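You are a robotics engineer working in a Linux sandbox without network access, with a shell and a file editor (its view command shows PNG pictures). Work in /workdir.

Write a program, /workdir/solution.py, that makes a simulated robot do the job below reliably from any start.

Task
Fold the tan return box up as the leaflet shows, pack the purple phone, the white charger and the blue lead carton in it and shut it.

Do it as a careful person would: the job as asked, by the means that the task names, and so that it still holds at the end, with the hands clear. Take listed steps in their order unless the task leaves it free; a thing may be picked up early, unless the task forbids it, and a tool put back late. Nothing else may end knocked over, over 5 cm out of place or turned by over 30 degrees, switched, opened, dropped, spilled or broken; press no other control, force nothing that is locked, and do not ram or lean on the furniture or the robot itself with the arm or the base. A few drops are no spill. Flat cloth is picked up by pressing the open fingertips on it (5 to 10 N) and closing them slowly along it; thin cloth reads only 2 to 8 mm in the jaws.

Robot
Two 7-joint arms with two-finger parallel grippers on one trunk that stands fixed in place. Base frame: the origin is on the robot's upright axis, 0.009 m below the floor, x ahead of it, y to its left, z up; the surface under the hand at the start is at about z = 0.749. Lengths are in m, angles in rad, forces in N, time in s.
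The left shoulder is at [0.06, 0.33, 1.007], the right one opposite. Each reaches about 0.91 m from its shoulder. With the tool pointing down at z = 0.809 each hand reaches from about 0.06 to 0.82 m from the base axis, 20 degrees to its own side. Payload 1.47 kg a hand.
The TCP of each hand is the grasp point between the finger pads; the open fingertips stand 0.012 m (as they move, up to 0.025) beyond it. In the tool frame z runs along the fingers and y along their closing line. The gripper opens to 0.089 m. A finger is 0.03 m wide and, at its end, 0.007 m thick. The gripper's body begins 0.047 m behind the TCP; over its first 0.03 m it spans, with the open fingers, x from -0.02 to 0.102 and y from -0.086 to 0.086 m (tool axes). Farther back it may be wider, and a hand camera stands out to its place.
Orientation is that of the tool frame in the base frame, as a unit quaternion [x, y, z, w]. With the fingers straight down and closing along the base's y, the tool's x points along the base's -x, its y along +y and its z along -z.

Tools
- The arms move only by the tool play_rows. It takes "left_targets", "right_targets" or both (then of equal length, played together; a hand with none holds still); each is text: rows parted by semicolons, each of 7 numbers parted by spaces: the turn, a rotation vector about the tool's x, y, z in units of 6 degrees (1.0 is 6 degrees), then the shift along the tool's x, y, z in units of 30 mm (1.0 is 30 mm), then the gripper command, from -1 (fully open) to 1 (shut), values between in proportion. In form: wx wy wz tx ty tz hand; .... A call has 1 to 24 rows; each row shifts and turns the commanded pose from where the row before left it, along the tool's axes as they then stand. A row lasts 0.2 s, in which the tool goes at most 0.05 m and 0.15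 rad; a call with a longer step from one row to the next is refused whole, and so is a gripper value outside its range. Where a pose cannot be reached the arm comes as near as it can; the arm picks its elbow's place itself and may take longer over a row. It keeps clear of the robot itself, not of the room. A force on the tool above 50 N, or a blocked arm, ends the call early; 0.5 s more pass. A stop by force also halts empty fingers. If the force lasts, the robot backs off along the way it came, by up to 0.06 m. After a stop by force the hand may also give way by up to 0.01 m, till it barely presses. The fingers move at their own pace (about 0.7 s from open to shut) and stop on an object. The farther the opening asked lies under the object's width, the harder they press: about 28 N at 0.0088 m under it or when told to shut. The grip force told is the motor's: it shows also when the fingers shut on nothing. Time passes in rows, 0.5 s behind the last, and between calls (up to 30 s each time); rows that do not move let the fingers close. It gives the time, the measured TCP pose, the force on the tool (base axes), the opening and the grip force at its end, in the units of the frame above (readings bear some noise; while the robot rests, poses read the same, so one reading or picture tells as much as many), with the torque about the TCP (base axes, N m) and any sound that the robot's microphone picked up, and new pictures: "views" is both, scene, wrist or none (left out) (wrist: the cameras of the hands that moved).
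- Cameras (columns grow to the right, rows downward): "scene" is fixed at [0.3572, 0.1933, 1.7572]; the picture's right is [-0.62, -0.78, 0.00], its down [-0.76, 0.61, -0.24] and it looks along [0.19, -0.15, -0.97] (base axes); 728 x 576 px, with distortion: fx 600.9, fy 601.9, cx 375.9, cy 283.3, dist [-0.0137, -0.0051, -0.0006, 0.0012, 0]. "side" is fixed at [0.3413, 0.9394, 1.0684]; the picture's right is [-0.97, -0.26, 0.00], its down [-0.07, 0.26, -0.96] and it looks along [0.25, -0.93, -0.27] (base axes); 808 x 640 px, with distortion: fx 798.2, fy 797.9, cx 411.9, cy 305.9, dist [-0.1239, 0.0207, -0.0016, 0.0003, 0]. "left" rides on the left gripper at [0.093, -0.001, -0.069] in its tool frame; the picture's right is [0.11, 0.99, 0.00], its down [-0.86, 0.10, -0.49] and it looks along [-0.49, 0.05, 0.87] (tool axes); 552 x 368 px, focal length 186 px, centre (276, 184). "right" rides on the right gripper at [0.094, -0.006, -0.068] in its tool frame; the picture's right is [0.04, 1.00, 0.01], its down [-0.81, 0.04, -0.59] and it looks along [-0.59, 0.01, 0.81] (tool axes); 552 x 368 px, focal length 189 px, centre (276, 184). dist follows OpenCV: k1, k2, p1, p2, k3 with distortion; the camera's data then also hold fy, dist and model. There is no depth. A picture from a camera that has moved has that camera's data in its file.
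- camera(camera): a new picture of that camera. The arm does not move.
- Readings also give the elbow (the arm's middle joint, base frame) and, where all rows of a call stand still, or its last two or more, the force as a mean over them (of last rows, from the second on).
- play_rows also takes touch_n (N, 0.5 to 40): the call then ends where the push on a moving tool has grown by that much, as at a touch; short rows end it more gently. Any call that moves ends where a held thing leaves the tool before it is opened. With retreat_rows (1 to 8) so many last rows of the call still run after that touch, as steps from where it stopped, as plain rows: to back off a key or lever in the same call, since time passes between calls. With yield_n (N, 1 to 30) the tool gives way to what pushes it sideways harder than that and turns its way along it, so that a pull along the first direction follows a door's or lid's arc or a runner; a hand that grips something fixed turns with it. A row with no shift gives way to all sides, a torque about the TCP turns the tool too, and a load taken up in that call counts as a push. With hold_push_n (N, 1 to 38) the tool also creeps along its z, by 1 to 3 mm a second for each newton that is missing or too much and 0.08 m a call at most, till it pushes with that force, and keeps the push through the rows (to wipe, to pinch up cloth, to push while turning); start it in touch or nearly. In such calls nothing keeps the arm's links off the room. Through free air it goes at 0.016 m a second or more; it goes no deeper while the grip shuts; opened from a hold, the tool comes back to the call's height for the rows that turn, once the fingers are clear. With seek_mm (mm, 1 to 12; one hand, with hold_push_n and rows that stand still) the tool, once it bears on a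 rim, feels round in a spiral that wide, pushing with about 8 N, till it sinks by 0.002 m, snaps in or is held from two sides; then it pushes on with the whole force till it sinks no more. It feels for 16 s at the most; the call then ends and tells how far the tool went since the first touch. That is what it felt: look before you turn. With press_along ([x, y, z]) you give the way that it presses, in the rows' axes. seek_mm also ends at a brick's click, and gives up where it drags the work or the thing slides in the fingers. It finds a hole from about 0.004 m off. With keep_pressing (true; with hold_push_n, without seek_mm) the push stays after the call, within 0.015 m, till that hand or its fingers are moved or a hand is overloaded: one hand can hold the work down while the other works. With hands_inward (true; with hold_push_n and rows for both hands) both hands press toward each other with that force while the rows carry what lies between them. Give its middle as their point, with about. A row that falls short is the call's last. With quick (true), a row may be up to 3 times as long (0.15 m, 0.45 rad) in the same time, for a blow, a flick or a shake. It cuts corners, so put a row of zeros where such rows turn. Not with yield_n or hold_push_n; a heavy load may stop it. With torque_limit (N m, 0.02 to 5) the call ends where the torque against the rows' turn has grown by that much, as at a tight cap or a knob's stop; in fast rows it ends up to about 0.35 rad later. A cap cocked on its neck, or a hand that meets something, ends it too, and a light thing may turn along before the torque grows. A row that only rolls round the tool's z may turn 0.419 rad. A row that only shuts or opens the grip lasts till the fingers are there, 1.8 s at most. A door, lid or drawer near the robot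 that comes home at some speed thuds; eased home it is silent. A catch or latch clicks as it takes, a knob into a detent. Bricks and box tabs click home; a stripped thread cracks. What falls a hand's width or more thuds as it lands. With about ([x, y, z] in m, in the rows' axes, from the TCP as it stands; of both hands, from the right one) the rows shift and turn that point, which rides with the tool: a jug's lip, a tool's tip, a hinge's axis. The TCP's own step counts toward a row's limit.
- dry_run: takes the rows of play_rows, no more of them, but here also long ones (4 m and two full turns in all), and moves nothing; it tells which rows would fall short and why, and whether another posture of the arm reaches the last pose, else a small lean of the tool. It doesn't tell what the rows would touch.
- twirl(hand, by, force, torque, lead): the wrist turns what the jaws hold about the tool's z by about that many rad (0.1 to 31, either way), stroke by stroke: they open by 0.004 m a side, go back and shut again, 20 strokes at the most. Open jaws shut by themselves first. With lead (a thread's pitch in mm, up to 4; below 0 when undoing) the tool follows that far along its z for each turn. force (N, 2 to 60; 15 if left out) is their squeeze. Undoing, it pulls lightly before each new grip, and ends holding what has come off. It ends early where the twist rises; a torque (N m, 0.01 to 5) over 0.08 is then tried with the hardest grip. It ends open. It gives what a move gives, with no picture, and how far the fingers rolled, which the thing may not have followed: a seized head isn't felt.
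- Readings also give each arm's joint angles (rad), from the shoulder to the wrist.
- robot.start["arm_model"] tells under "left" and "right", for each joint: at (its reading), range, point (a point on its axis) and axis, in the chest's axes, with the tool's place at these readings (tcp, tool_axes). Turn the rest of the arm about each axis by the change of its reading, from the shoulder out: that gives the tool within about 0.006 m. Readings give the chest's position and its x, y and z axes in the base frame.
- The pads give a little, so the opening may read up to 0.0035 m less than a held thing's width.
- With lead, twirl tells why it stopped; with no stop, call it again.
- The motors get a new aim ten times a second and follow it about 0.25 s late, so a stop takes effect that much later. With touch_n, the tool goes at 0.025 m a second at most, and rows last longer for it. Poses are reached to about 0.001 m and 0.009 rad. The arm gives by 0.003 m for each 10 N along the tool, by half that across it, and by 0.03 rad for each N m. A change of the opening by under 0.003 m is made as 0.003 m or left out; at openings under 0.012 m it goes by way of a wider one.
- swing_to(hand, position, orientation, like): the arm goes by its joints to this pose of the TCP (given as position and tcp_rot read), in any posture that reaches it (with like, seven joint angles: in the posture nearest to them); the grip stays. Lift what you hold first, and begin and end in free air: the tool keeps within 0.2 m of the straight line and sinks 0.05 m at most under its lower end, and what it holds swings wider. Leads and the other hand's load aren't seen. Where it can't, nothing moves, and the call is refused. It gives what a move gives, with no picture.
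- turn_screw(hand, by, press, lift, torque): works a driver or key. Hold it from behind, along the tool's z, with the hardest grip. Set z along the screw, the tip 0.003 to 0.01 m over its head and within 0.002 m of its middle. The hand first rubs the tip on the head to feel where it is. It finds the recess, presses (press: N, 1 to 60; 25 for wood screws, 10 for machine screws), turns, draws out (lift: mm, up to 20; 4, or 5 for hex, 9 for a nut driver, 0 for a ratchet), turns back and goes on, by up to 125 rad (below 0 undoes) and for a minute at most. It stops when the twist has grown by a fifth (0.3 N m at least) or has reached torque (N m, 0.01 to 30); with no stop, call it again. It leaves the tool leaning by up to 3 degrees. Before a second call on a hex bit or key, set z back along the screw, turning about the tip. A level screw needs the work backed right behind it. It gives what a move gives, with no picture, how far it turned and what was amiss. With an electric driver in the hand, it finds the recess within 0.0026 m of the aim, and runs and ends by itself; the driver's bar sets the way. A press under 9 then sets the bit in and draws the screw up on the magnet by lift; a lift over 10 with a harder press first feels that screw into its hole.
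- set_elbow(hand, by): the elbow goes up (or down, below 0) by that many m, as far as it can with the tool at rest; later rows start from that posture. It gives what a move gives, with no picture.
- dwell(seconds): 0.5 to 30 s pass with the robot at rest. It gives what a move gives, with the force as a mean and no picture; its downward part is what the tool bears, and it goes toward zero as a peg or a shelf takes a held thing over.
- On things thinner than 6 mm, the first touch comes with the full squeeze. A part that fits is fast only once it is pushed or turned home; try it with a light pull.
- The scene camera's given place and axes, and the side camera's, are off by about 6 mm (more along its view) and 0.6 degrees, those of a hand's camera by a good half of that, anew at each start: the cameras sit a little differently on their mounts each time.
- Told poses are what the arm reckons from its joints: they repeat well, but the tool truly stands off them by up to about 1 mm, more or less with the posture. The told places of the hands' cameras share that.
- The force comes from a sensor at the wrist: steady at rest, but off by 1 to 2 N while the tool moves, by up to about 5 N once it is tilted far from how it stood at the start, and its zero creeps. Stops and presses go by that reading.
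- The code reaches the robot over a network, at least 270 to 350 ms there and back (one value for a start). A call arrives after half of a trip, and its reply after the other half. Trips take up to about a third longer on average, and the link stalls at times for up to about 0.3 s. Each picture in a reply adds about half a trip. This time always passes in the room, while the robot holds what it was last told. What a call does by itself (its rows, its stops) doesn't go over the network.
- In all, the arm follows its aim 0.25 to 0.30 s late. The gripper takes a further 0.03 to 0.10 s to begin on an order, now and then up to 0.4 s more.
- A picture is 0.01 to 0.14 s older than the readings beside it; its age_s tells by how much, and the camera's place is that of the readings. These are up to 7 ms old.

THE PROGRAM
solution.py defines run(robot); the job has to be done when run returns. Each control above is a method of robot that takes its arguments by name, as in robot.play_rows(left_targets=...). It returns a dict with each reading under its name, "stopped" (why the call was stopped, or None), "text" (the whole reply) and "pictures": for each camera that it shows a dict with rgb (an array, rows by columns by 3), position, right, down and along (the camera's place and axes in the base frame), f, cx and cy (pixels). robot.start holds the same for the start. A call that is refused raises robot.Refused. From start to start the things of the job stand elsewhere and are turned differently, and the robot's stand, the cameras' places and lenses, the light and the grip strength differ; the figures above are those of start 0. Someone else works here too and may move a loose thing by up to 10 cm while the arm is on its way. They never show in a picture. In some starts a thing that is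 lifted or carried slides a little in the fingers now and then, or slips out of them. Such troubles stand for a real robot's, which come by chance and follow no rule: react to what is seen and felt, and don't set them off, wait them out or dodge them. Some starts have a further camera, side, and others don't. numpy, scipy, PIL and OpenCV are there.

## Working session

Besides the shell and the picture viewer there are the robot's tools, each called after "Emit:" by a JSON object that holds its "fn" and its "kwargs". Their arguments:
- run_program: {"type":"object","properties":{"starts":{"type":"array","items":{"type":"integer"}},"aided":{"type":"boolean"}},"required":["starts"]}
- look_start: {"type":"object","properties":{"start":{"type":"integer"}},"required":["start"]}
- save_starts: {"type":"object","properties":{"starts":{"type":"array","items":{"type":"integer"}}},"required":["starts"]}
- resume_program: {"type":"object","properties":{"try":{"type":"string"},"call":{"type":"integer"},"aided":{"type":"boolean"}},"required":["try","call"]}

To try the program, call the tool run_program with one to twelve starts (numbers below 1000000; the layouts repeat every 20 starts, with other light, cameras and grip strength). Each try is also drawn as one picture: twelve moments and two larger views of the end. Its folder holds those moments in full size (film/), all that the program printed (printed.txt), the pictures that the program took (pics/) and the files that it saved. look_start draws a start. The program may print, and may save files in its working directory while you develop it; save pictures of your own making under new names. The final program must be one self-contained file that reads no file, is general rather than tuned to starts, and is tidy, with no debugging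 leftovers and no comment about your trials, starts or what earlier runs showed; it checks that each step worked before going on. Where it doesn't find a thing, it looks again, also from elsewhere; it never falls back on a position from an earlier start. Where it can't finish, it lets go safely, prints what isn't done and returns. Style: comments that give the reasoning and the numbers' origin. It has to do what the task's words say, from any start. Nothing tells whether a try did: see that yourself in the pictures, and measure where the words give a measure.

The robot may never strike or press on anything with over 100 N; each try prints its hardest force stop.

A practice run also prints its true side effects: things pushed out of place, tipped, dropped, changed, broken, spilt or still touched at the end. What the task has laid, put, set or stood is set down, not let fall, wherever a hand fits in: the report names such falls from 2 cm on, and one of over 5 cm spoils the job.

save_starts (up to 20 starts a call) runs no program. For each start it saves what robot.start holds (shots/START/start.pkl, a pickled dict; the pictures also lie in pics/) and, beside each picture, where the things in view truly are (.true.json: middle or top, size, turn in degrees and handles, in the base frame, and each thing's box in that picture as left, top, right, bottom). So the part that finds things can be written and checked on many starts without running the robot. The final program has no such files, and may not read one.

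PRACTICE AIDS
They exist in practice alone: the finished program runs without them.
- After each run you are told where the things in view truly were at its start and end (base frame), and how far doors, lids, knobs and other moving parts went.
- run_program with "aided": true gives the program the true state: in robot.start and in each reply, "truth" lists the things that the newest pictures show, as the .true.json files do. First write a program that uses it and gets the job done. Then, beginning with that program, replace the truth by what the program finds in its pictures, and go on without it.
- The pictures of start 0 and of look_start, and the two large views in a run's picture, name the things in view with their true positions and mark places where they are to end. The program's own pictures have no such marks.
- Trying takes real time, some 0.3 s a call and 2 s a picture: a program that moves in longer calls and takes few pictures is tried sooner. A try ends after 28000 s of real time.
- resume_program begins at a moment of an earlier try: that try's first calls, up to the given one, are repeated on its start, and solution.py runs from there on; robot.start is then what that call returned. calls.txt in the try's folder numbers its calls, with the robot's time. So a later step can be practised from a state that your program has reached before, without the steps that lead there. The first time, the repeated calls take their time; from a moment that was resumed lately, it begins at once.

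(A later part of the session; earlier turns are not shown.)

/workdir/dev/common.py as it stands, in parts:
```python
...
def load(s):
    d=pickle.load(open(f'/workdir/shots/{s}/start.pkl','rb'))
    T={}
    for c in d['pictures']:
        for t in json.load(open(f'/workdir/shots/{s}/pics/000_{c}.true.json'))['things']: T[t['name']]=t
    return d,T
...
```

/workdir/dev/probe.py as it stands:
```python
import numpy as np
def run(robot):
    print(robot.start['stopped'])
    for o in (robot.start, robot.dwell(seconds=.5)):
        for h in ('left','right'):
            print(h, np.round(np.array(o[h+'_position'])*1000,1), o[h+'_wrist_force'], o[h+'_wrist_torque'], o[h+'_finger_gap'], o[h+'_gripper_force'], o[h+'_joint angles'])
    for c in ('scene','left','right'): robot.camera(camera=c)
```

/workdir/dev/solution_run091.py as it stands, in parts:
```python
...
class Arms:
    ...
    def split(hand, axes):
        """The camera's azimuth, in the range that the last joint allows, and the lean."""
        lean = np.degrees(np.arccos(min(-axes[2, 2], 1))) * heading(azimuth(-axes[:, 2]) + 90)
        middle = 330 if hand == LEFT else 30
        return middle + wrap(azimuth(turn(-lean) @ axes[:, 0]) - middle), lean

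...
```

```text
truly, at the start (base frame, m): tan return box middle [0.558, 0.144, 0.734], turned 57.0 degrees; purple phone middle [0.501, -0.134, 0.766], turned 160.0 degrees; tan return box inside top [0.557, 0.145, 0.736], turned 57.0 degrees; white charger middle [0.564, -0.196, 0.75], turned 18.0 degrees; blue lead carton middle [0.655, -0.209, 0.747], turned -111.0 degrees; red job board middle [0.577, -0.179, 0.745], turned 59.0 degrees; tan return box lid middle [0.406, 0.242, 0.734], turned to 0.0 degrees (shut 90.0, open 0.0); tan return box back wall middle [0.48, 0.194, 0.734], turned to -0.0 degrees (shut 90.0, open 0.0); tan return box left lid wing middle [0.348, 0.156, 0.734], turned to 0.0 degrees (shut 90.0, open 0.0); tan return box left back ear middle [0.42, 0.099, 0.734], turned to 0.0 degrees (shut 90.0, open 0.0); tan return box lid flap middle [0.335, 0.287, 0.734], turned to 0.0 degrees (shut 90.0, open 0.0); tan return box right lid wing middle [0.459, 0.331, 0.734], turned to 0.0 degrees (shut 90.0, open 0.0); tan return box right back ear middle [0.541, 0.289, 0.734], turned to 0.0 degrees (shut 90.0, open 0.0); tan return box left side middle [0.497, 0.049, 0.734], turned to 0.0 degrees (shut 90.0, open 0.0); tan return box right side middle [0.619, 0.24, 0.734], turned to 0.0 degrees (shut 90.0, open 0.0); tan return box front wall middle [0.637, 0.094, 0.734], turned to -0.0 degrees (shut 90.0, open 0.0)
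truly, at the end (base frame, m): tan return box middle [0.488, 0.089, 0.734], turned 9.0 degrees; purple phone middle [0.491, 0.055, 0.74], turned 101.0 degrees; tan return box inside top [0.488, 0.091, 0.736], turned 9.0 degrees; white charger middle [0.528, 0.131, 0.748], turned 10.0 degrees; blue lead carton middle [0.447, 0.122, 0.744], turned -170.0 degrees; tan return box wall top middle [0.5, 0.019, 0.773], turned to 88.2 degrees (shut 90.0, open 0.0); tan return box front wall middle [0.5, 0.016, 0.754], turned to 89.2 degrees (shut 90.0, open 0.0); tan return box lid flap middle [0.498, 0.027, 0.759], turned to 86.1 degrees (shut 90.0, open 0.0); tan return box inner wall middle [0.499, 0.023, 0.754], turned to 90.7 degrees (shut 90.0, open 0.0); tan return box right front ear middle [0.57, 0.03, 0.754], turned to 89.5 degrees (shut 90.0, open 0.0); tan return box left front ear middle [0.43, 0.008, 0.754], turned to 89.4 degrees (shut 90.0, open 0.0); tan return box lid middle [0.487, 0.096, 0.773], turned to 92.8 degrees (shut 90.0, open 0.0); red job board middle [0.577, -0.179, 0.745], turned 59.0 degrees; tan return box right lid wing middle [0.575, 0.108, 0.759], turned to 93.7 degrees (shut 90.0, open 0.0); tan return box left lid wing middle [0.4, 0.08, 0.759], turned to 93.8 degrees (shut 90.0, open 0.0); tan return box right side middle [0.582, 0.104, 0.754], turned to 89.0 degrees (shut 90.0, open 0.0)
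truly, parts that move: tan return box lid turns from 90 (shut) to 0 (open) degrees: 0 at the start, -2.8 to 92.9 on the way, 92.8 at the end; tan return box back wall turns from 90 (shut) to 0 (open) degrees: -0 at the start, -0.1 to 90.7 on the way, 86.6 at the end; tan return box left lid wing turns from 90 (shut) to 0 (open) degrees: 0 at the start, 0 to 162.1 on the way, 93.8 at the end; tan return box left back ear turns from 90 (shut) to 0 (open) degrees: 0 at the start, -72.9 to 141.6 on the way, 89.2 at the end; tan return box lid flap turns from 90 (shut) to 0 (open) degrees: 0 at the start, -18.9 to 101.3 on the way, 86.1 at the end; tan return box right lid wing turns from 90 (shut) to 0 (open) degrees: 0 at the start, 0 to 162 on the way, 93.7 at the end; tan return box right back ear turns from 90 (shut) to 0 (open) degrees: 0 at the start, -74.5 to 149.9 on the way, 89.2 at the end; tan return box left side turns from 90 (shut) to 0 (open) degrees: 0 at the start, 0 to 158.8 on the way, 88.8 at the end
The box is folded, packed and shut.

start 319: the program ran to its end; ended at 1004 s after 449 calls; force stops 0; side effects: none; picture: runs/091_start319/film.png
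truly, at the start (base frame, m): tan return box middle [0.678, 0.039, 0.746], turned 40.0 degrees; purple phone middle [0.598, -0.26, 0.779], turned -166.0 degrees; tan return box inside top [0.677, 0.04, 0.748], turned 40.0 degrees; white charger middle [0.659, -0.258, 0.762], turned 0.0 degrees; blue lead carton middle [0.737, -0.24, 0.76], turned -175.0 degrees; tan return box left lid wing middle [0.48, 0.112, 0.746], turned to 0.0 degrees (shut 90.0, open 0.0); tan return box left back ear middle [0.532, 0.036, 0.746], turned to 0.0 degrees (shut 90.0, open 0.0); tan return box lid middle [0.561, 0.177, 0.746], turned to -0.0 degrees (shut 90.0, open 0.0); tan return box lid flap middle [0.507, 0.241, 0.746], turned to 0.0 degrees (shut 90.0, open 0.0); tan return box back wall middle [0.618, 0.11, 0.746], turned to -0.0 degrees (shut 90.0, open 0.0); tan return box left side middle [0.592, -0.034, 0.746], turned to 0.0 degrees (shut 90.0, open 0.0); tan return box right lid wing middle [0.639, 0.246, 0.746], turned to 0.0 degrees (shut 90.0, open 0.0); red job board middle [0.68, -0.244, 0.757], turned 107.0 degrees; tan return box right back ear middle [0.705, 0.182, 0.746], turned to 0.0 degrees (shut 90.0, open 0.0); tan return box left front ear middle [0.653, -0.106, 0.746], turned to 0.0 degrees (shut 90.0, open 0.0); tan return box right side middle [0.765, 0.112, 0.746], turned to 0.0 degrees (shut 90.0, open 0.0)
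truly, at the end (base frame, m): tan return box middle [0.651, 0.084, 0.746], turned -1.0 degrees; purple phone middle [0.649, 0.047, 0.752], turned 89.0 degrees; tan return box inside top [0.651, 0.086, 0.748], turned -1.0 degrees; white charger middle [0.697, 0.12, 0.759], turned -1.0 degrees; blue lead carton middle [0.617, 0.124, 0.757], turned 179.0 degrees; tan return box wall top middle [0.65, 0.013, 0.784], turned to 87.1 degrees (shut 90.0, open 0.0); tan return box front wall middle [0.65, 0.01, 0.765], turned to 89.2 degrees (shut 90.0, open 0.0); tan return box lid flap middle [0.65, 0.021, 0.771], turned to 86.3 degrees (shut 90.0, open 0.0); tan return box inner wall middle [0.65, 0.017, 0.766], turned to 91.8 degrees (shut 90.0, open 0.0); tan return box left front ear middle [0.579, 0.015, 0.765], turned to 89.5 degrees (shut 90.0, open 0.0); tan return box right front ear middle [0.721, 0.012, 0.765], turned to 89.5 degrees (shut 90.0, open 0.0); tan return box lid middle [0.651, 0.091, 0.785], turned to 92.7 degrees (shut 90.0, open 0.0); tan return box left lid wing middle [0.563, 0.09, 0.771], turned to 96.6 degrees (shut 90.0, open 0.0); tan return box right lid wing middle [0.738, 0.087, 0.771], turned to 99.8 degrees (shut 90.0, open 0.0); tan return box left side middle [0.557, 0.086, 0.765], turned to 88.8 degrees (shut 90.0, open 0.0); tan return box right side middle [0.746, 0.082, 0.765], turned to 88.9 degrees (shut 90.0, open 0.0)
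truly, parts that move: tan return box left lid wing turns from 90 (shut) to 0 (open) degrees: 0 at the start, -0.1 to 166.5 on the way, 96.6 at the end; tan return box left back ear turns from 90 (shut) to 0 (open) degrees: 0 at the start, -71.5 to 150.4 on the way, 89.2 at the end; tan return box lid turns from 90 (shut) to 0 (open) degrees: -0 at the start, -1.7 to 92.7 on the way, 92.7 at the end; tan return box lid flap turns from 90 (shut) to 0 (open) degrees: 0 at the start, -22.4 to 101 on the way, 86.3 at the end; tan return box back wall turns from 90 (shut) to 0 (open) degrees: -0 at the start, -0.1 to 90.7 on the way, 86.6 at the end; tan return box left side turns from 90 (shut) to 0 (open) degrees: 0 at the start, 0 to 158.4 on the way, 88.8 at the end; tan return box right lid wing turns from 90 (shut) to 0 (open) degrees: 0 at the start, 0 to 172 on the way, 99.8 at the end; tan return box right back ear turns from 90 (shut) to 0 (open) degrees: 0 at the start, -75.4 to 146.8 on the way, 89.2 at the end
Trying to pack the carton: stopped in row 5 (right hand): the held thing left the tool; the commanded pose is now the measured one.
The box is folded, packed and shut.
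```

```bash
cd /workdir && cmp solution.py runs/091_start310/solution.py && cp solution.py dev/solution_run091.py; cat v; ls runs/091_start310/pics | grep png | tail -12; for s in 312 317; do echo $s; awk '{printf "%s:%d%s ", $1,$2,substr($4,1,1)}' runs/091_start$s/calls.txt | tr ' ' '\n' | sed -n 140,250p | tr '\n' ' '; echo; done
```

```text
#!/usr/bin/env python3
"v run pattern [cols] [scale] [x0 y0 x1 y1]"
import sys,glob,cv2,numpy as np,re
a=sys.argv
d=sorted(glob.glob('/workdir/runs/*/'))[-1] if a[1]=='-' else glob.glob('/workdir/runs/%03d_start%s/'%(int(a[1].split('.')[0]),(a[1].split('.')+['*'])[1]))[0]
f=[x for x in sorted(glob.glob(d+'pics/*.png')+glob.glob(d+'*.png')+glob.glob(d+'film/*.png')) if re.search(a[2],x[len(d):]) and '/000_' not in x]
cols=int(a[3]) if len(a)>3 else 3; sc=float(a[4]) if len(a)>4 else 1
ims=[]
for x in f:
    im=cv2.imread(x)
    if len(a)>5: x0,y0,x1,y1=map(int,a[5:9]); im=im[y0:y1,x0:x1]
    im=(255*(im/255.)**.75).astype(np.uint8)
    im=cv2.resize(im,None,fx=sc,fy=sc,interpolation=cv2.INTER_CUBIC if sc>1 else cv2.INTER_AREA); cv2.putText(im,x.split('/')[-1][:-4],(3,14),0,.5,(0,255,0),1); ims.append(im)
h=max(i.shape[0] for i in ims); w=max(i.shape[1] for i in ims); cols=min(cols,len(ims))
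o=np.zeros((h*-(-len(ims)//cols),w*cols,3),np.uint8)
for k,i in enumerate(ims): o[k//cols*h:k//cols*h+i.shape[0],k%cols*w:k%cols*w+i.shape[1]]=i
cv2.imwrite('/workdir/dev/a.png',o); print(len(f),o.shape)
414_right.png
423_left.png
424_right.png
430_right.png
432_right.png
434_right.png
435_left.png
436_right.png
438_left.png
439_right.png
462_left.png
463_right.png
312
140:295d 141:296p 142:300p 143:303d 144:305p 145:306p 146:307c 147:307c 148:312p 149:312c 150:313c 151:320p 152:325p 153:330p 154:333p 155:336d 156:339p 157:339c 158:340c 159:345p 160:349p 161:352d 162:355p 163:356c 164:356c 165:361p 166:364p 167:368p 168:369p 169:371p 170:373p 171:374p 172:377p 173:378p 174:380p 175:382p 176:384p 177:387p 178:388c 179:388c 180:392p 181:393c 182:393c 183:397p 184:402p 185:405p 186:409p 187:410p 188:411p 189:413p 190:414p 191:417p 192:419p 193:420p 194:422p 195:424p 196:426p 197:429p 198:429c 199:430c 200:434p 201:436p 202:436c 203:437c 204:440p 205:447p 206:449p 207:451p 208:452c 209:452c 210:455p 211:462p 212:463p 213:466p 214:466c 215:466c 216:471p 217:471c 218:472c 219:476p 220:477p 221:479p 222:479c 223:480c 224:483p 225:485p 226:486p 227:487p 228:488p 229:490p 230:491p 231:493p 232:494p 233:496p 234:498p 235:500p 236:502d 237:506p 238:511p 239:512p 240:515p 241:519p 242:523p 243:526d 244:528p 245:530p 246:533p 247:533c 248:534c 249:537p 250:540p 
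317
140:289d 141:290p 142:294p 143:297d 144:299p 145:300p 146:301c 147:301c 148:306p 149:306c 150:306c 151:313p 152:318p 153:323p 154:326p 155:329d 156:332p 157:332c 158:333c 159:339p 160:342p 161:345d 162:349p 163:349c 164:349c 165:354p 166:358p 167:362p 168:363p 169:364p 170:366p 171:367p 172:370p 173:372p 174:374p 175:375p 176:377p 177:380p 178:382p 179:383c 180:383c 181:388p 182:388c 183:388c 184:392p 185:397p 186:400p 187:404p 188:405p 189:407p 190:408p 191:409p 192:412p 193:413p 194:416p 195:418p 196:420p 197:422p 198:425p 199:425c 200:426c 201:430p 202:431c 203:431c 204:435p 205:440p 206:444p 207:445p 208:449p 209:450p 210:452p 211:453p 212:455p 213:457p 214:458p 215:460p 216:462p 217:463p 218:465p 219:467p 220:469p 221:472p 222:472c 223:473c 224:476p 225:479p 226:479c 227:480c 228:483p 229:489p 230:490p 231:493p 232:493c 233:494c 234:497p 235:498c 236:498c 237:503p 238:504p 239:505p 240:505c 241:506c 242:509p 243:511p 244:513p 245:514p 246:516p 247:517p 248:518p 249:520p 250:521p 
```

View /workdir/runs/091_start310/film.png

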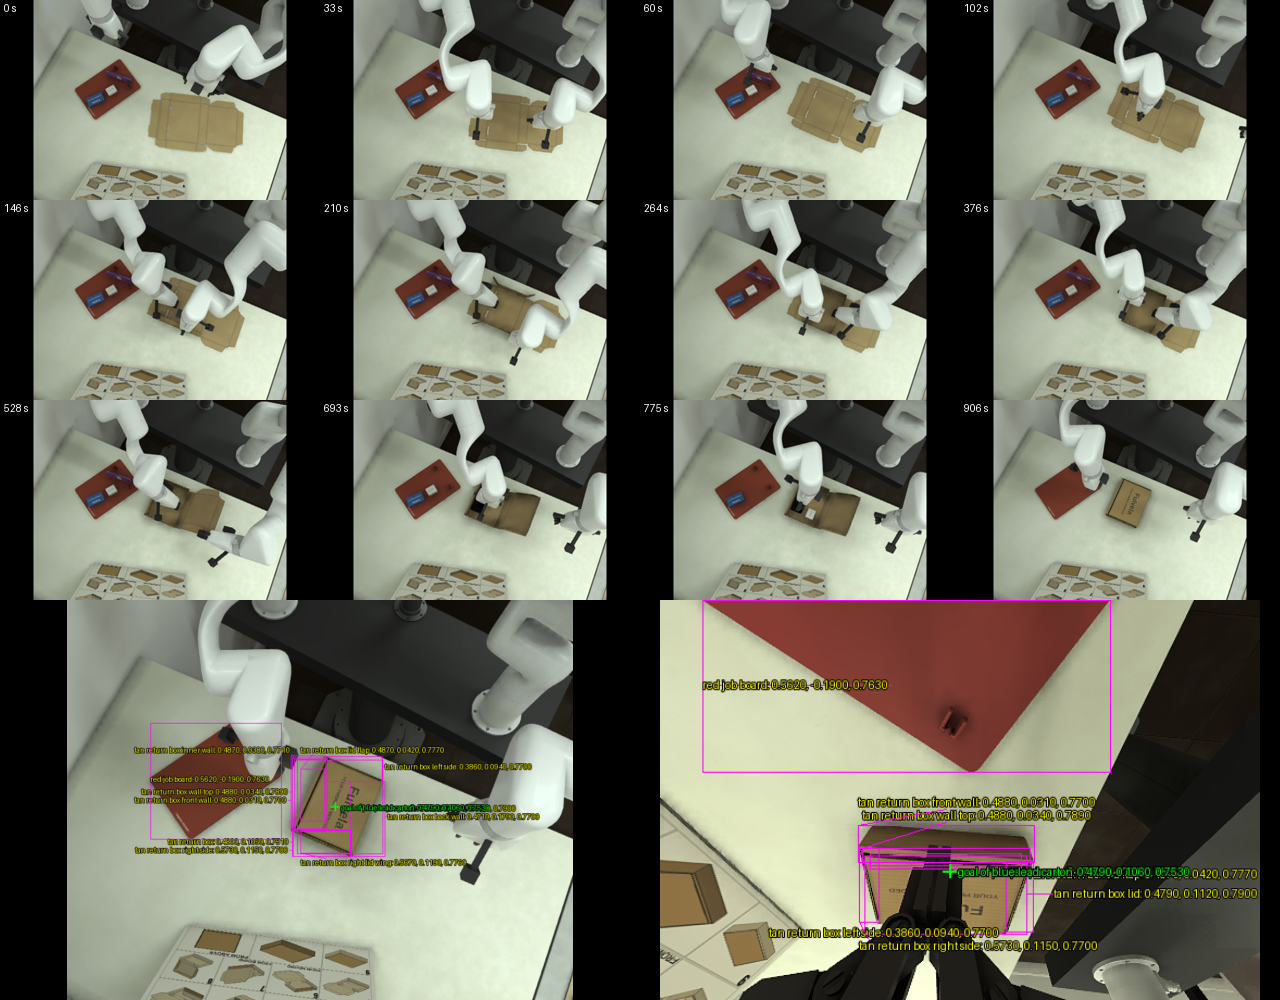

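```bash
cd /workdir && ./v 91.310 'pics/43[024]_right' 3 .8 && cp dev/a.png dev/b.png && ls runs/091_start317/pics | grep png | awk -F_ '$1>175 && $1<265' | tr '\n' ' '; echo; ls runs/091_start312/pics | grep png | awk -F_ '$1>175 && $1<240' | tr '\n' ' '; echo; for r in 82.157 82.152 85.304; do ./t $r 'lock the front' | grep -E "lock_front|look"; echo; done
```

```text
3 (294, 1326, 3)
180_left.png 181_right.png 183_left.png 184_right.png 193_left.png 194_right.png 199_left.png 200_right.png 217_left.png 218_right.png 220_left.png 221_right.png 239_left.png 240_right.png 242_left.png 243_right.png 264_left.png 
179_left.png 180_right.png 182_left.png 183_right.png 192_left.png 193_right.png 198_left.png 199_right.png 215_left.png 216_right.png 218_left.png 219_right.png 237_left.png 238_right.png 
   look err [ 0.  -0.8] 0.11 FW=0(0.0) WT=0(-0.0) IW=0(0.0)
   look err [ 1.  -1.8] -0.42 FW=50(49.8) WT=31(24.3) IW=0(6.0)
   look err [ 0.  -1.3] 0.06 FW=54(51.9) WT=57(55.7) IW=28(29.5)
[159] lock_front R:0.8,-53.0,52.7 F-0.7,-2.6,0.6 g60.4/2 | FW=83 LFE=89 LS=88 RFE=89 | box -0.1,1.3 0
[160] lock_front R:-2.0,-58.0,32.1 F-0.4,-0.3,2.0 g34.0/0 | FW=89 IW=36 WT=76 | box -0.1,1.3 0
[161] lock_front R:-1.2,-59.6,4.4 F-2.5,2.5,0.5 g34.4/1 | IW=46 RS=89 WT=93 | box -0.1,1.3 0
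[162] lock_front R:-1.2,-60.5,3.1 F-1.8,3.4,-0.1 g31.2/13 | FW=87 IW=58 WT=87 | box -0.1,1.3 0
[163] lock_front R:-1.1,-63.6,3.0 F-2.2,3.8,-0.2 g22.8/12 | IW=68 WT=92 | box -0.1,1.3 0
[164] lock_front R:-1.0,-66.6,3.3 F-0.5,4.8,-0.1 g16.8/12 | FW=88 IW=92 WT=76 | box 0.9,1.4 0
[165] lock_front R:-0.7,-67.0,12.5 F0.5,5.6,-7.1 g15.6/9 | BW=4 IW=97 WT=74 | box -0.1,1.3 0
[166] lock_front R:-1.1,-70.9,3.6 F-0.0,5.8,10.7 g9.2/24 | BW=0 IW=108 | box -0.0,0.3 0
[167] lock_front R:-1.1,-70.9,3.6 F-0.6,3.5,0.3 g9.2/24 |  | box -0.0,0.3 0
[168] lock_front R:-0.5,-73.4,3.1 F0.0,-0.3,1.0 g24.4/0 | IW=102 WT=76 | box -0.0,0.3 0
[169] lock_front R:-0.3,-71.3,57.0 F-0.2,0.4,-0.5 g24.4/0 |  | box -0.0,0.3 0
[170] lock_front R:-0.0,-69.5,42.6 F-0.3,0.2,0.2 g0.0/21 |  | box -0.0,0.3 0
[171] lock_front R:-0.0,-68.9,40.5 F-1.6,0.5,22.4 g0.0/22 | IW=90 WT=89 | box -0.0,0.3 0 heard: click, click
[172] lock_front R:-0.4,-70.1,98.8 F-0.1,0.1,-0.3 g0.0/21 |  | box -0.0,0.3 0
   look err [ 1.7 -1.2] -0.16 FW=91(89.2) WT=86(88.9) IW=94(90.1)

   look err [-0.2 -1.2] 0.11 FW=0(0.0) WT=0(-0.0) IW=0(0.0)
   look err [ 0.3 -0.9] -0.12 FW=49(49.6) WT=31(25.1) IW=0(7.6)
   look err [-0.1 -1.4] 0.23 FW=52(51.8) WT=57(55.4) IW=30(29.8)
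[165] lock_front R:-0.9,-51.6,51.6 F0.1,-3.1,-0.6 g60.8/2 | FW=87 LFE=89 RFE=89 | box -0.1,1.6 -0
[166] lock_front R:-2.5,-57.5,32.3 F1.6,-2.1,1.8 g34.6/1 | FW=91 IW=37 WT=73 | box -0.1,1.6 -0
[167] lock_front R:-4.4,-59.6,3.0 F-4.1,-0.2,1.3 g35.2/2 | FW=86 IW=49 WT=88 | box -0.1,1.6 -0
[168] lock_front R:-3.7,-61.9,2.9 F-4.3,-1.8,1.5 g26.9/5 | FW=89 IW=74 WT=77 | box 0.9,1.6 -0
[169] lock_front R:-3.5,-65.4,3.0 F-2.9,-1.0,0.5 g20.5/6 | IW=80 WT=83 | box 0.9,1.6 -0
[170] lock_front R:-3.2,-67.6,3.0 F-3.0,-1.0,-0.2 g15.4/11 | IW=98 WT=73 | box 0.9,1.6 -0
[171] lock_front R:-3.3,-67.4,13.3 F-2.6,1.1,-7.9 g14.7/10 | BW=4 | box 0.9,1.6 -0
[172] lock_front R:-3.1,-70.7,3.2 F-1.9,1.7,10.2 g9.3/26 | BW=0 IW=107 | box 0.9,1.6 -0
[173] lock_front R:-3.2,-70.7,3.1 F1.7,1.4,-0.8 g9.3/26 |  | box 0.9,1.6 -0
[174] lock_front R:-4.2,-71.3,3.1 F0.4,-0.7,1.0 g24.0/0 | IW=103 WT=76 | box 0.9,1.6 -0
[175] lock_front R:-1.4,-70.4,57.4 F-0.2,0.2,0.1 g24.3/0 |  | box 0.9,1.6 -0
[176] lock_front R:-1.5,-68.5,42.2 F-0.2,0.3,-0.2 g0.0/20 | IW=101 WT=77 | box 0.9,1.6 -0
[177] lock_front R:-1.3,-68.0,40.3 F-1.2,0.3,22.8 g0.0/22 | IW=93 WT=86 | box 0.9,1.6 -0 heard: click, click
[178] lock_front R:-0.8,-68.3,99.2 F-0.1,0.2,0.0 g0.0/21 |  | box 0.9,1.6 -0
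   look err [1.8 0.3] -0.27 FW=87(89.2) WT=86(86.9) IW=94(92.0)

   look err [-0.1  0.3] -0.12 FW=0(0.0) WT=0(-0.1) IW=0(0.1)
   look err [-0.1  0. ] -0.07 FW=50(49.8) WT=31(25.8) IW=0(6.0)
   look err [-0.1 -0.1] -0.25 FW=52(51.9) WT=57(55.6) IW=28(29.7)
[159] lock_front R:0.7,-52.1,53.2 F-0.7,-3.5,0.7 g60.5/2 | FW=86 LFE=89 RFE=89 | box -0.4,-0.4 1
[160] lock_front R:-1.7,-57.7,32.8 F1.7,-1.4,3.0 g34.5/1 | FW=91 IW=36 WT=73 | box -0.2,0.5 1
[161] lock_front R:-1.6,-59.7,3.5 F-1.9,1.4,0.1 g34.8/2 | FW=87 IW=46 WT=90 | box -0.4,-0.4 1
[162] lock_front R:-0.3,-62.2,3.4 F-2.4,-1.2,0.2 g27.6/5 | FW=89 IW=60 | box -0.4,-0.4 1
[163] lock_front R:-0.1,-64.9,3.6 F-1.7,-0.5,0.0 g22.4/15 | IW=70 | box 0.6,-0.6 1
[164] lock_front R:-0.1,-68.5,3.6 F-2.1,-1.5,-0.2 g15.2/12 | IW=98 WT=73 | box 0.6,-0.6 1
[165] lock_front R:0.1,-67.6,15.6 F1.4,1.0,-6.9 g14.4/9 | BW=5 IW=100 | box 0.7,0.4 1
[166] lock_front R:-0.1,-71.1,4.2 F1.4,1.9,8.2 g9.2/25 | BW=0 IW=108 | box 0.6,-0.6 1
[167] lock_front R:-0.2,-71.2,4.1 F-0.4,1.8,-4.8 g9.2/25 |  | box 0.6,-0.6 1
[168] lock_front R:-0.5,-71.3,4.1 F0.2,-0.1,0.2 g24.4/0 | IW=103 WT=76 | box 0.6,-0.6 1
[169] lock_front R:-0.6,-71.3,57.0 F0.2,-0.1,0.3 g24.4/0 |  | box 0.6,-0.6 1
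[170] lock_front R:-0.0,-69.3,43.2 F0.3,-0.1,0.3 g0.0/21 | IW=101 WT=77 | box 0.6,-0.6 1
[171] lock_front R:0.1,-68.6,40.7 F0.0,0.1,23.2 g0.0/21 | IW=90 WT=89 | box 0.6,-0.6 1 heard: click, click
[172] lock_front R:-0.6,-68.7,99.1 F-0.2,-0.3,0.2 g0.0/21 |  | box 0.6,-0.6 1
   look err [ 1.7 -0.6] -0.10 FW=92(89.2) WT=86(89.4) IW=94(89.5)
```

View /workdir/dev/b.png

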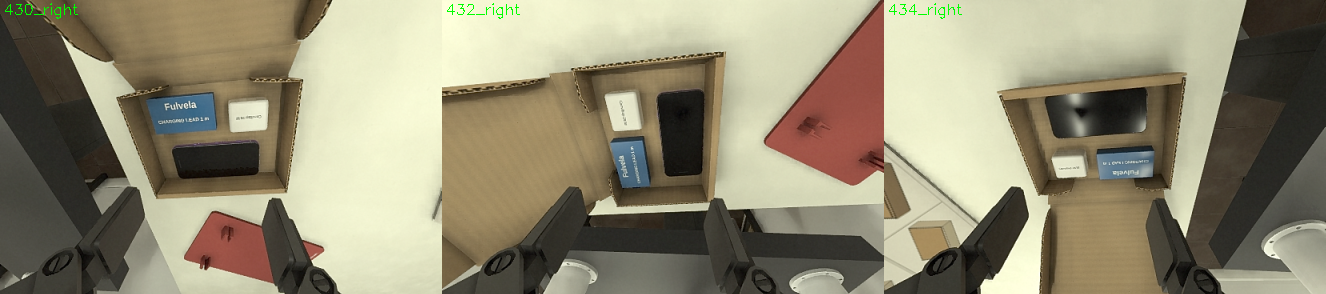

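```bash
cd /workdir && cat > solution.py <<'E'
import numpy as np
def run(robot):
    o=robot.start
    for h in ('left','right'):
        print(h, np.round(np.array(o[h+'_position'])*1000,1), o[h+'_wrist_force'], o[h+'_wrist_torque'], o[h+'_finger_gap'], o[h+'_gripper_force'])
    T={}
    for c in ('scene','left','right'):
        for t in robot.camera(camera=c).get('truth',[]): T[t['name']]=t
    print([(n[15:],t.get('now')) for n,t in T.items() if 'now' in t and ('front' in n or 'wall' in n or 'side' in n)], T.get('tan return box',{}).get('centre'))
E
cp solution.py dev/probe.py; ./v 91.317 'pics/(198|199|215|216|237|238)_' 2 1
```

```text
1 (368, 552, 3)
```

Emit:
{"fn": "resume_program", "kwargs": {"try": "091_start317", "call": 172, "aided": true}}

```text
start 317: the program ran to its end; ended at 372 s after 3 calls; force stops 0; side effects: return box is still touched; return box front is still touched; return box inner is still touched; picture: runs/092_start317/film.png
truly, at the start (base frame, m): tan return box middle [0.573, 0.078, 0.732], turned 9.0 degrees; purple phone middle [0.71, -0.219, 0.764], turned 51.0 degrees; tan return box inside top [0.573, 0.08, 0.734], turned 9.0 degrees; white charger middle [0.69, -0.302, 0.747], turned 80.0 degrees; blue lead carton middle [0.652, -0.396, 0.745], turned 177.0 degrees; tan return box left side middle [0.461, 0.061, 0.732], turned to 0.0 degrees (shut 90.0, open 0.0); tan return box left back ear middle [0.448, 0.153, 0.732], turned to 0.0 degrees (shut 90.0, open 0.0); tan return box left front ear middle [0.476, -0.032, 0.732], turned to 0.0 degrees (shut 90.0, open 0.0); tan return box back wall middle [0.559, 0.17, 0.732], turned to -0.0 degrees (shut 90.0, open 0.0); tan return box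 left lid wing middle [0.443, 0.244, 0.732], turned to 0.0 degrees (shut 90.0, open 0.0); tan return box front wall middle [0.587, -0.014, 0.732], turned to -0.0 degrees (shut 90.0, open 0.0); tan return box wall top middle [0.591, -0.036, 0.732], turned to -0.0 degrees (shut 90.0, open 0.0); tan return box lid middle [0.546, 0.257, 0.732], turned to -0.0 degrees (shut 90.0, open 0.0); tan return box inner wall middle [0.594, -0.058, 0.732], turned to 0.0 degrees (shut 90.0, open 0.0); red job board middle [0.671, -0.313, 0.743], turned -18.0 degrees; tan return box right side middle [0.685, 0.095, 0.732], turned to 0.0 degrees (shut 90.0, open 0.0)
truly, at the end (base frame, m): tan return box middle [0.521, 0.04, 0.732], turned -5.0 degrees; purple phone middle [0.71, -0.219, 0.764], turned 51.0 degrees; tan return box inside top [0.522, 0.042, 0.734], turned -5.0 degrees; white charger middle [0.69, -0.302, 0.747], turned 80.0 degrees; blue lead carton middle [0.652, -0.396, 0.745], turned 177.0 degrees; tan return box inner wall middle [0.516, -0.022, 0.761], turned to 125.4 degrees (shut 90.0, open 0.0); tan return box front wall middle [0.515, -0.035, 0.751], turned to 87.7 degrees (shut 90.0, open 0.0); tan return box wall top middle [0.515, -0.034, 0.774], turned to 21.5 degrees (shut 90.0, open 0.0); tan return box back wall middle [0.529, 0.133, 0.732], turned to 0.0 degrees (shut 90.0, open 0.0); tan return box right front ear middle [0.586, -0.037, 0.751], turned to 89.3 degrees (shut 90.0, open 0.0); tan return box left front ear middle [0.445, -0.025, 0.751], turned to 89.3 degrees (shut 90.0, open 0.0); tan return box left back ear middle [0.455, 0.118, 0.751], turned to 86.2 degrees (shut 90.0, open 0.0); tan return box right back ear middle [0.6, 0.106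, 0.751], turned to 84.7 degrees (shut 90.0, open 0.0); tan return box left side middle [0.427, 0.048, 0.751], turned to 89.1 degrees (shut 90.0, open 0.0); tan return box right side middle [0.615, 0.032, 0.751], turned to 89.1 degrees (shut 90.0, open 0.0); tan return box lid middle [0.537, 0.221, 0.732], turned to -0.0 degrees (shut 90.0, open 0.0)
truly, parts that move: tan return box left side turns from 90 (shut) to 0 (open) degrees: 0 at the start, 0 to 159.2 on the way, 89.1 at the end; tan return box left back ear turns from 90 (shut) to 0 (open) degrees: 0 at the start, -74 to 151.7 on the way, 86.2 at the end; tan return box left front ear turns from 90 (shut) to 0 (open) degrees: 0 at the start, -74.1 to 148.2 on the way, 89.3 at the end; tan return box back wall turns from 90 (shut) to 0 (open) degrees: -0 at the start, -0 to 3.5 on the way, 0 at the end; tan return box left lid wing turns from 90 (shut) to 0 (open) degrees: 0 at the start, 0 to 0 on the way, 0 at the end; tan return box front wall turns from 90 (shut) to 0 (open) degrees: -0 at the start, -0 to 90.7 on the way, 87.7 at the end; tan return box wall top turns from 90 (shut) to 0 (open) degrees: -0 at the start, -0.1 to 98.4 on the way, 21.5 at the end; tan return box lid turns from 90 (shut) to 0 (open) degrees: -0 at the start, -0 to -0 on the way, -0 at the end
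left [525.9  99.9 754.5] [0.6, -0.5, 32.4] [-0.18, 0.04, -0.22] 0.0 20.0
right [516.6 -23.7 758.2] [3.5, 9.1, 3.3] [0.28, -0.09, -0.2] 0.0264 25.8
[('inner wall', 124.8), ('front wall', 87.4), ('wall top', 21.5), ('back wall', 0.0), ('right front ear', 89.3), ('left front ear', 89.3), ('left side', 89.1), ('right side', 89.1)] [0.521, 0.04, 0.732]
```

```bash
cd /workdir && cat > dev/p3.py <<'E'
import glob,re,sys,pickle
lo=int(sys.argv[1])
for d in sorted(glob.glob('/workdir/runs/*/trace.txt')):
    r=d.split('/')[-2]
    if int(r[:3])<lo: continue
    ns=[int(m[1]) for l in open(d) if (m:=re.match(r'\[(\d+)\] \d+s lock_front',l))]
    if not ns: continue
    f=open(d.replace('trace.txt','log.pkl'),'rb'); T={}; out=[]
    while True:
        try: n,o=pickle.load(f)
        except EOFError: break
        for t in o.get('truth') or []: T[t['name'][15:]]=t.get('now')
        if n in ns[1:8]: out.append('%2.0f,%2.0f,%3.0f g%2.0f/%-2.0f'%(T['front wall'],T['wall top'],T['inner wall'],1000*o['right_finger_gap'],o['right_gripper_force']))
    print(r[:3],r[9:].ljust(3),'|'.join(out))
E
python dev/p3.py 77
```

```text
077 13  91,74, 35 g34/2 |87,91, 45 g35/3 |88,90, 59 g28/7 |88,89, 72 g22/14|88,76, 93 g16/14|89,74, 97 g16/11|90,72,108 g 9/26
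077 16  91,74, 35 g34/1 |87,92, 46 g34/2 |86,84, 62 g31/12|88,91, 69 g22/11|88,82, 83 g19/15|88,75, 95 g16/11|90,73,107 g 9/20
077 17  88,77, 36 g34/1 |87,92, 46 g34/1 |88,92, 59 g28/1 |88,88, 72 g22/13|89,73, 98 g15/12|89,72,100 g14/9 |90,72,108 g 9/22
077 20  89,76, 36 g34/1 |87,93, 46 g34/1 |87,90, 54 g32/9 |88,90, 70 g22/7 |88,82, 83 g19/12|88,75, 94 g16/9 |90,72,108 g 9/19
077 24  91,73, 35 g35/1 |87,90, 47 g35/2 |88,88, 60 g29/6 |88,92, 67 g23/13|88,79, 87 g18/16|88,75, 94 g16/11|90,73,108 g 9/27
077 26  91,74, 36 g35/1 |87,91, 46 g35/2 |89,86, 63 g28/7 |89,90, 70 g23/12|88,80, 87 g18/16|88,75, 94 g16/11|90,72,108 g 9/25
077 39  90,74, 36 g34/0 |87,92, 46 g35/1 |86,80, 69 g30/12|88,86, 76 g21/10|89,73, 98 g15/10|89,72,101 g14/8 |90,73,108 g 9/27
080 16  91,72, 35 g34/2 |87,91, 46 g35/2 |86,79, 64 g33/16|88,89, 72 g22/10|88,80, 86 g18/14|88,77, 92 g17/10|90,73,107 g 9/16
080 20  90,75, 36 g34/0 |87,92, 46 g34/1 |87,88, 53 g33/11|88,86, 75 g21/7 |88,81, 85 g19/11|88,76, 93 g16/10|90,73,107 g 9/18
080 26  90,74, 36 g34/0 |87,90, 46 g35/2 |89,86, 63 g28/7 |88,90, 69 g22/14|88,80, 85 g18/17|88,75, 95 g16/10|90,73,107 g 9/24
080 29  91,74, 36 g34/1 |87,91, 45 g35/2 |89,92, 58 g28/5 |88,90, 69 g22/15|89,74, 96 g16/12|89,74, 97 g15/11|90,73,108 g 9/25
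080 39  90,73, 36 g34/1 |86,89, 47 g35/2 |86,68, 80 g30/13|88,76, 87 g20/1 |89,72, 99 g15/9 |89,72,100 g14/7 |90,73,107 g 9/26
082 145 91,74, 35 g34/1 |87,91, 46 g34/2 |86,78, 65 g33/14|88,77, 87 g20/4 |89,75, 94 g16/10|89,74, 96 g16/9 |90,72,108 g 9/22
082 148 91,73, 37 g35/2 |88,88, 46 g36/3 |87,71, 68 g33/20|89,81, 81 g21/11|89,75, 95 g16/15|89,73, 98 g15/10|90,72,108 g 9/22
082 150 91,73, 36 g34/2 |87,89, 47 g35/3 |86,72, 69 g33/15|88,86, 76 g21/8 |88,77, 92 g17/13|89,74, 96 g16/10|90,73,108 g 9/25
082 151 91,72, 36 g34/2 |87,91, 44 g35/3 |87,81, 70 g28/2 |89,78, 73 g27/8 |89,83, 80 g21/9 |89,72, 98 g15/12|89,72,100 g14/10
082 152 91,73, 37 g35/1 |86,88, 49 g35/2 |89,77, 74 g27/5 |89,83, 80 g20/6 |89,73, 98 g15/11|89,72, 99 g15/10|90,73,107 g 9/26
082 153 90,75, 36 g34/1 |87,92, 45 g35/2 |85,74, 71 g32/19|88,83, 80 g20/6 |89,73, 99 g15/9 |89,72,100 g14/9 |90,73,108 g 9/26
082 154 90,76, 36 g34/0 |87,92, 46 g34/1 |89,89, 61 g28/6 |88,90, 70 g23/12|88,78, 90 g18/14|89,74, 97 g16/9 |90,73,107 g 9/18
082 155 90,74, 38 g34/1 |87,91, 47 g34/2 |87,82, 59 g34/17|89,82, 81 g20/5 |89,75, 93 g17/13|89,73, 98 g15/8 |90,73,107 g 9/19
082 157 89,76, 36 g34/0 |87,93, 46 g34/1 |87,87, 58 g31/13|88,92, 68 g23/12|88,76, 92 g17/12|89,74, 97 g16/9 |90,72,108 g 9/24
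082 158 89,76, 36 g34/1 |87,93, 46 g34/1 |86,85, 58 g32/13|88,88, 73 g22/10|88,78, 90 g18/13|89,73, 98 g15/9 |90,73,107 g 9/21
083 154 90,72, 35 g34/1 |87,90, 46 g35/2 |86,74, 70 g33/18|89,84, 79 g21/10|89,76, 93 g17/14|89,74, 96 g15/10|90,73,108 g 9/26
083 155 91,73, 36 g34/2 |87,91, 47 g35/2 |86,80, 63 g33/16|89,82, 81 g20/6 |89,74, 95 g16/10|89,74, 96 g16/9 |90,74,106 g 9/14
083 156 90,74, 36 g34/2 |87,91, 46 g34/2 |88,82, 66 g30/11|88,89, 71 g22/10|88,78, 90 g18/14|89,74, 97 g15/9 |90,74,107 g 9/18
083 159 89,74, 37 g34/0 |86,89, 47 g35/1 |85,76, 69 g32/14|89,80, 85 g19/7 |89,74, 96 g16/12|89,73, 98 g15/7 |90,74,106 g 9/16
083 264 91,74, 36 g35/0 |87,90, 46 g35/2 |87,83, 68 g28/8 |88,88, 73 g22/12|89,74, 96 g16/12|89,73, 99 g15/10|90,72,108 g 9/27
083 267 90,74, 36 g34/1 |87,91, 45 g35/2 |85,73, 71 g32/15|88,82, 82 g20/3 |89,74, 96 g16/12|89,73, 99 g15/10|90,72,108 g 9/22
085 304 91,73, 36 g34/1 |87,90, 46 g35/2 |89,90, 60 g28/5 |88,89, 70 g22/15|89,73, 98 g15/12|89,72,100 g14/9 |90,73,108 g 9/25
085 307 90,74, 36 g34/1 |87,92, 46 g35/1 |86,74, 74 g31/12|89,83, 79 g21/7 |89,74, 95 g16/11|89,74, 96 g16/9 |90,73,107 g 9/27
085 308 87,76, 36 g34/0 |87,94, 47 g35/1 |88,93, 55 g29/6 |88,94, 64 g24/10|88,76, 92 g17/10|89,75, 95 g16/9 |90,73,108 g 9/21
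```

Emit:
{"fn": "resume_program", "kwargs": {"try": "091_start317", "call": 167, "aided": true}}

```text
start 317: the program ran to its end; ended at 364 s after 3 calls; force stops 0; side effects: return box is still touched; return box front is still touched; return box inner is still touched; picture: runs/093_start317/film.png
truly, at the start (base frame, m): tan return box middle [0.573, 0.078, 0.732], turned 9.0 degrees; purple phone middle [0.71, -0.219, 0.764], turned 51.0 degrees; tan return box inside top [0.573, 0.08, 0.734], turned 9.0 degrees; white charger middle [0.69, -0.302, 0.747], turned 80.0 degrees; blue lead carton middle [0.652, -0.396, 0.745], turned 177.0 degrees; tan return box left side middle [0.461, 0.061, 0.732], turned to 0.0 degrees (shut 90.0, open 0.0); tan return box left back ear middle [0.448, 0.153, 0.732], turned to 0.0 degrees (shut 90.0, open 0.0); tan return box left front ear middle [0.476, -0.032, 0.732], turned to 0.0 degrees (shut 90.0, open 0.0); tan return box back wall middle [0.559, 0.17, 0.732], turned to -0.0 degrees (shut 90.0, open 0.0); tan return box left lid wing middle [0.443, 0.244, 0.732], turned to 0.0 degrees (shut 90.0, open 0.0); tan return box front wall middle [0.587, -0.014, 0.732], turned to -0.0 degrees (shut 90.0, open 0.0); tan return box wall top middle [0.591, -0.036, 0.732], turned to -0.0 degrees (shut 90.0, open 0.0); tan return box lid middle [0.546, 0.257, 0.732], turned to -0.0 degrees (shut 90.0, open 0.0); tan return box inner wall middle [0.594, -0.058, 0.732], turned to 0.0 degrees (shut 90.0, open 0.0); red job board middle [0.671, -0.313, 0.743], turned -18.0 degrees; tan return box right side middle [0.685, 0.095, 0.732], turned to 0.0 degrees (shut 90.0, open 0.0)
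truly, at the end (base frame, m): tan return box middle [0.523, 0.042, 0.732], turned -4.0 degrees; purple phone middle [0.71, -0.219, 0.764], turned 51.0 degrees; tan return box inside top [0.523, 0.044, 0.734], turned -4.0 degrees; white charger middle [0.69, -0.302, 0.747], turned 80.0 degrees; blue lead carton middle [0.652, -0.396, 0.745], turned 177.0 degrees; tan return box inner wall middle [0.519, -0.015, 0.762], turned to 55.0 degrees (shut 90.0, open 0.0); tan return box wall top middle [0.518, -0.033, 0.771], turned to 75.9 degrees (shut 90.0, open 0.0); tan return box front wall middle [0.518, -0.034, 0.751], turned to 83.6 degrees (shut 90.0, open 0.0); tan return box back wall middle [0.53, 0.135, 0.732], turned to 0.0 degrees (shut 90.0, open 0.0); tan return box right front ear middle [0.589, -0.034, 0.752], turned to 88.9 degrees (shut 90.0, open 0.0); tan return box left front ear middle [0.447, -0.024, 0.752], turned to 88.9 degrees (shut 90.0, open 0.0); tan return box left back ear middle [0.456, 0.119, 0.751], turned to 86.2 degrees (shut 90.0, open 0.0); tan return box right back ear middle [0.601, 0.109, 0.752], turned to 84.7 degrees (shut 90.0, open 0.0); tan return box left side middle [0.429, 0.049, 0.751], turned to 88.8 degrees (shut 90.0, open 0.0); tan return box right side middle [0.617, 0.035, 0.751], turned to 88.3 degrees (shut 90.0, open 0.0); tan return box lid middle [0.536, 0.223, 0.732], turned to -0.0 degrees (shut 90.0, open 0.0)
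truly, parts that move: tan return box left side turns from 90 (shut) to 0 (open) degrees: 0 at the start, 0 to 159.2 on the way, 88.8 at the end; tan return box left back ear turns from 90 (shut) to 0 (open) degrees: 0 at the start, -74 to 151.7 on the way, 86.2 at the end; tan return box left front ear turns from 90 (shut) to 0 (open) degrees: 0 at the start, -74.1 to 148.2 on the way, 88.9 at the end; tan return box back wall turns from 90 (shut) to 0 (open) degrees: -0 at the start, -0 to -0 on the way, 0 at the end; tan return box left lid wing turns from 90 (shut) to 0 (open) degrees: 0 at the start, 0 to 0 on the way, 0 at the end; tan return box front wall turns from 90 (shut) to 0 (open) degrees: -0 at the start, -0 to 90.7 on the way, 83.6 at the end; tan return box wall top turns from 90 (shut) to 0 (open) degrees: -0 at the start, -0.1 to 98.4 on the way, 75.9 at the end; tan return box lid turns from 90 (shut) to 0 (open) degrees: -0 at the start, -0 to -0 on the way, -0 at the end
left [526.6 101.7 754.5] [0.5, 1.2, 32.7] [-0.1, 0.05, -0.03] 0.0 19.8
right [517.7 -18.8 759.2] [-2.9, -4.0, 1.0] [0.02, 0.1, 0.25] 0.0339 21.9
[('inner wall', 55.0), ('wall top', 76.0), ('front wall', 83.6), ('back wall', 0.0), ('right front ear', 88.9), ('left front ear', 88.9), ('left side', 88.8), ('right side', 88.3)] [0.523, 0.042, 0.732]
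```

```bash
cd /workdir && ./mk final && cmp solution.py dev/solution_run091.py && echo same && awk 'length>120' solution.py | wc -l && wc -l solution.py src/*.py
```

```text
same
0
  1835 solution.py
   188 src/1_base.py
   265 src/2_vision.py
   121 src/3_things.py
   237 src/4_arms.py
   654 src/5_fold.py
   370 src/6_pack.py
    86 src/9_dev.py
     9 src/e1.py
    19 src/e2.py
    14 src/e3.py
    17 src/e4.py
    10 src/e5.py
    44 src/e6.py
     5 src/e7.py
    49 src/e8.py
  3923 total
```

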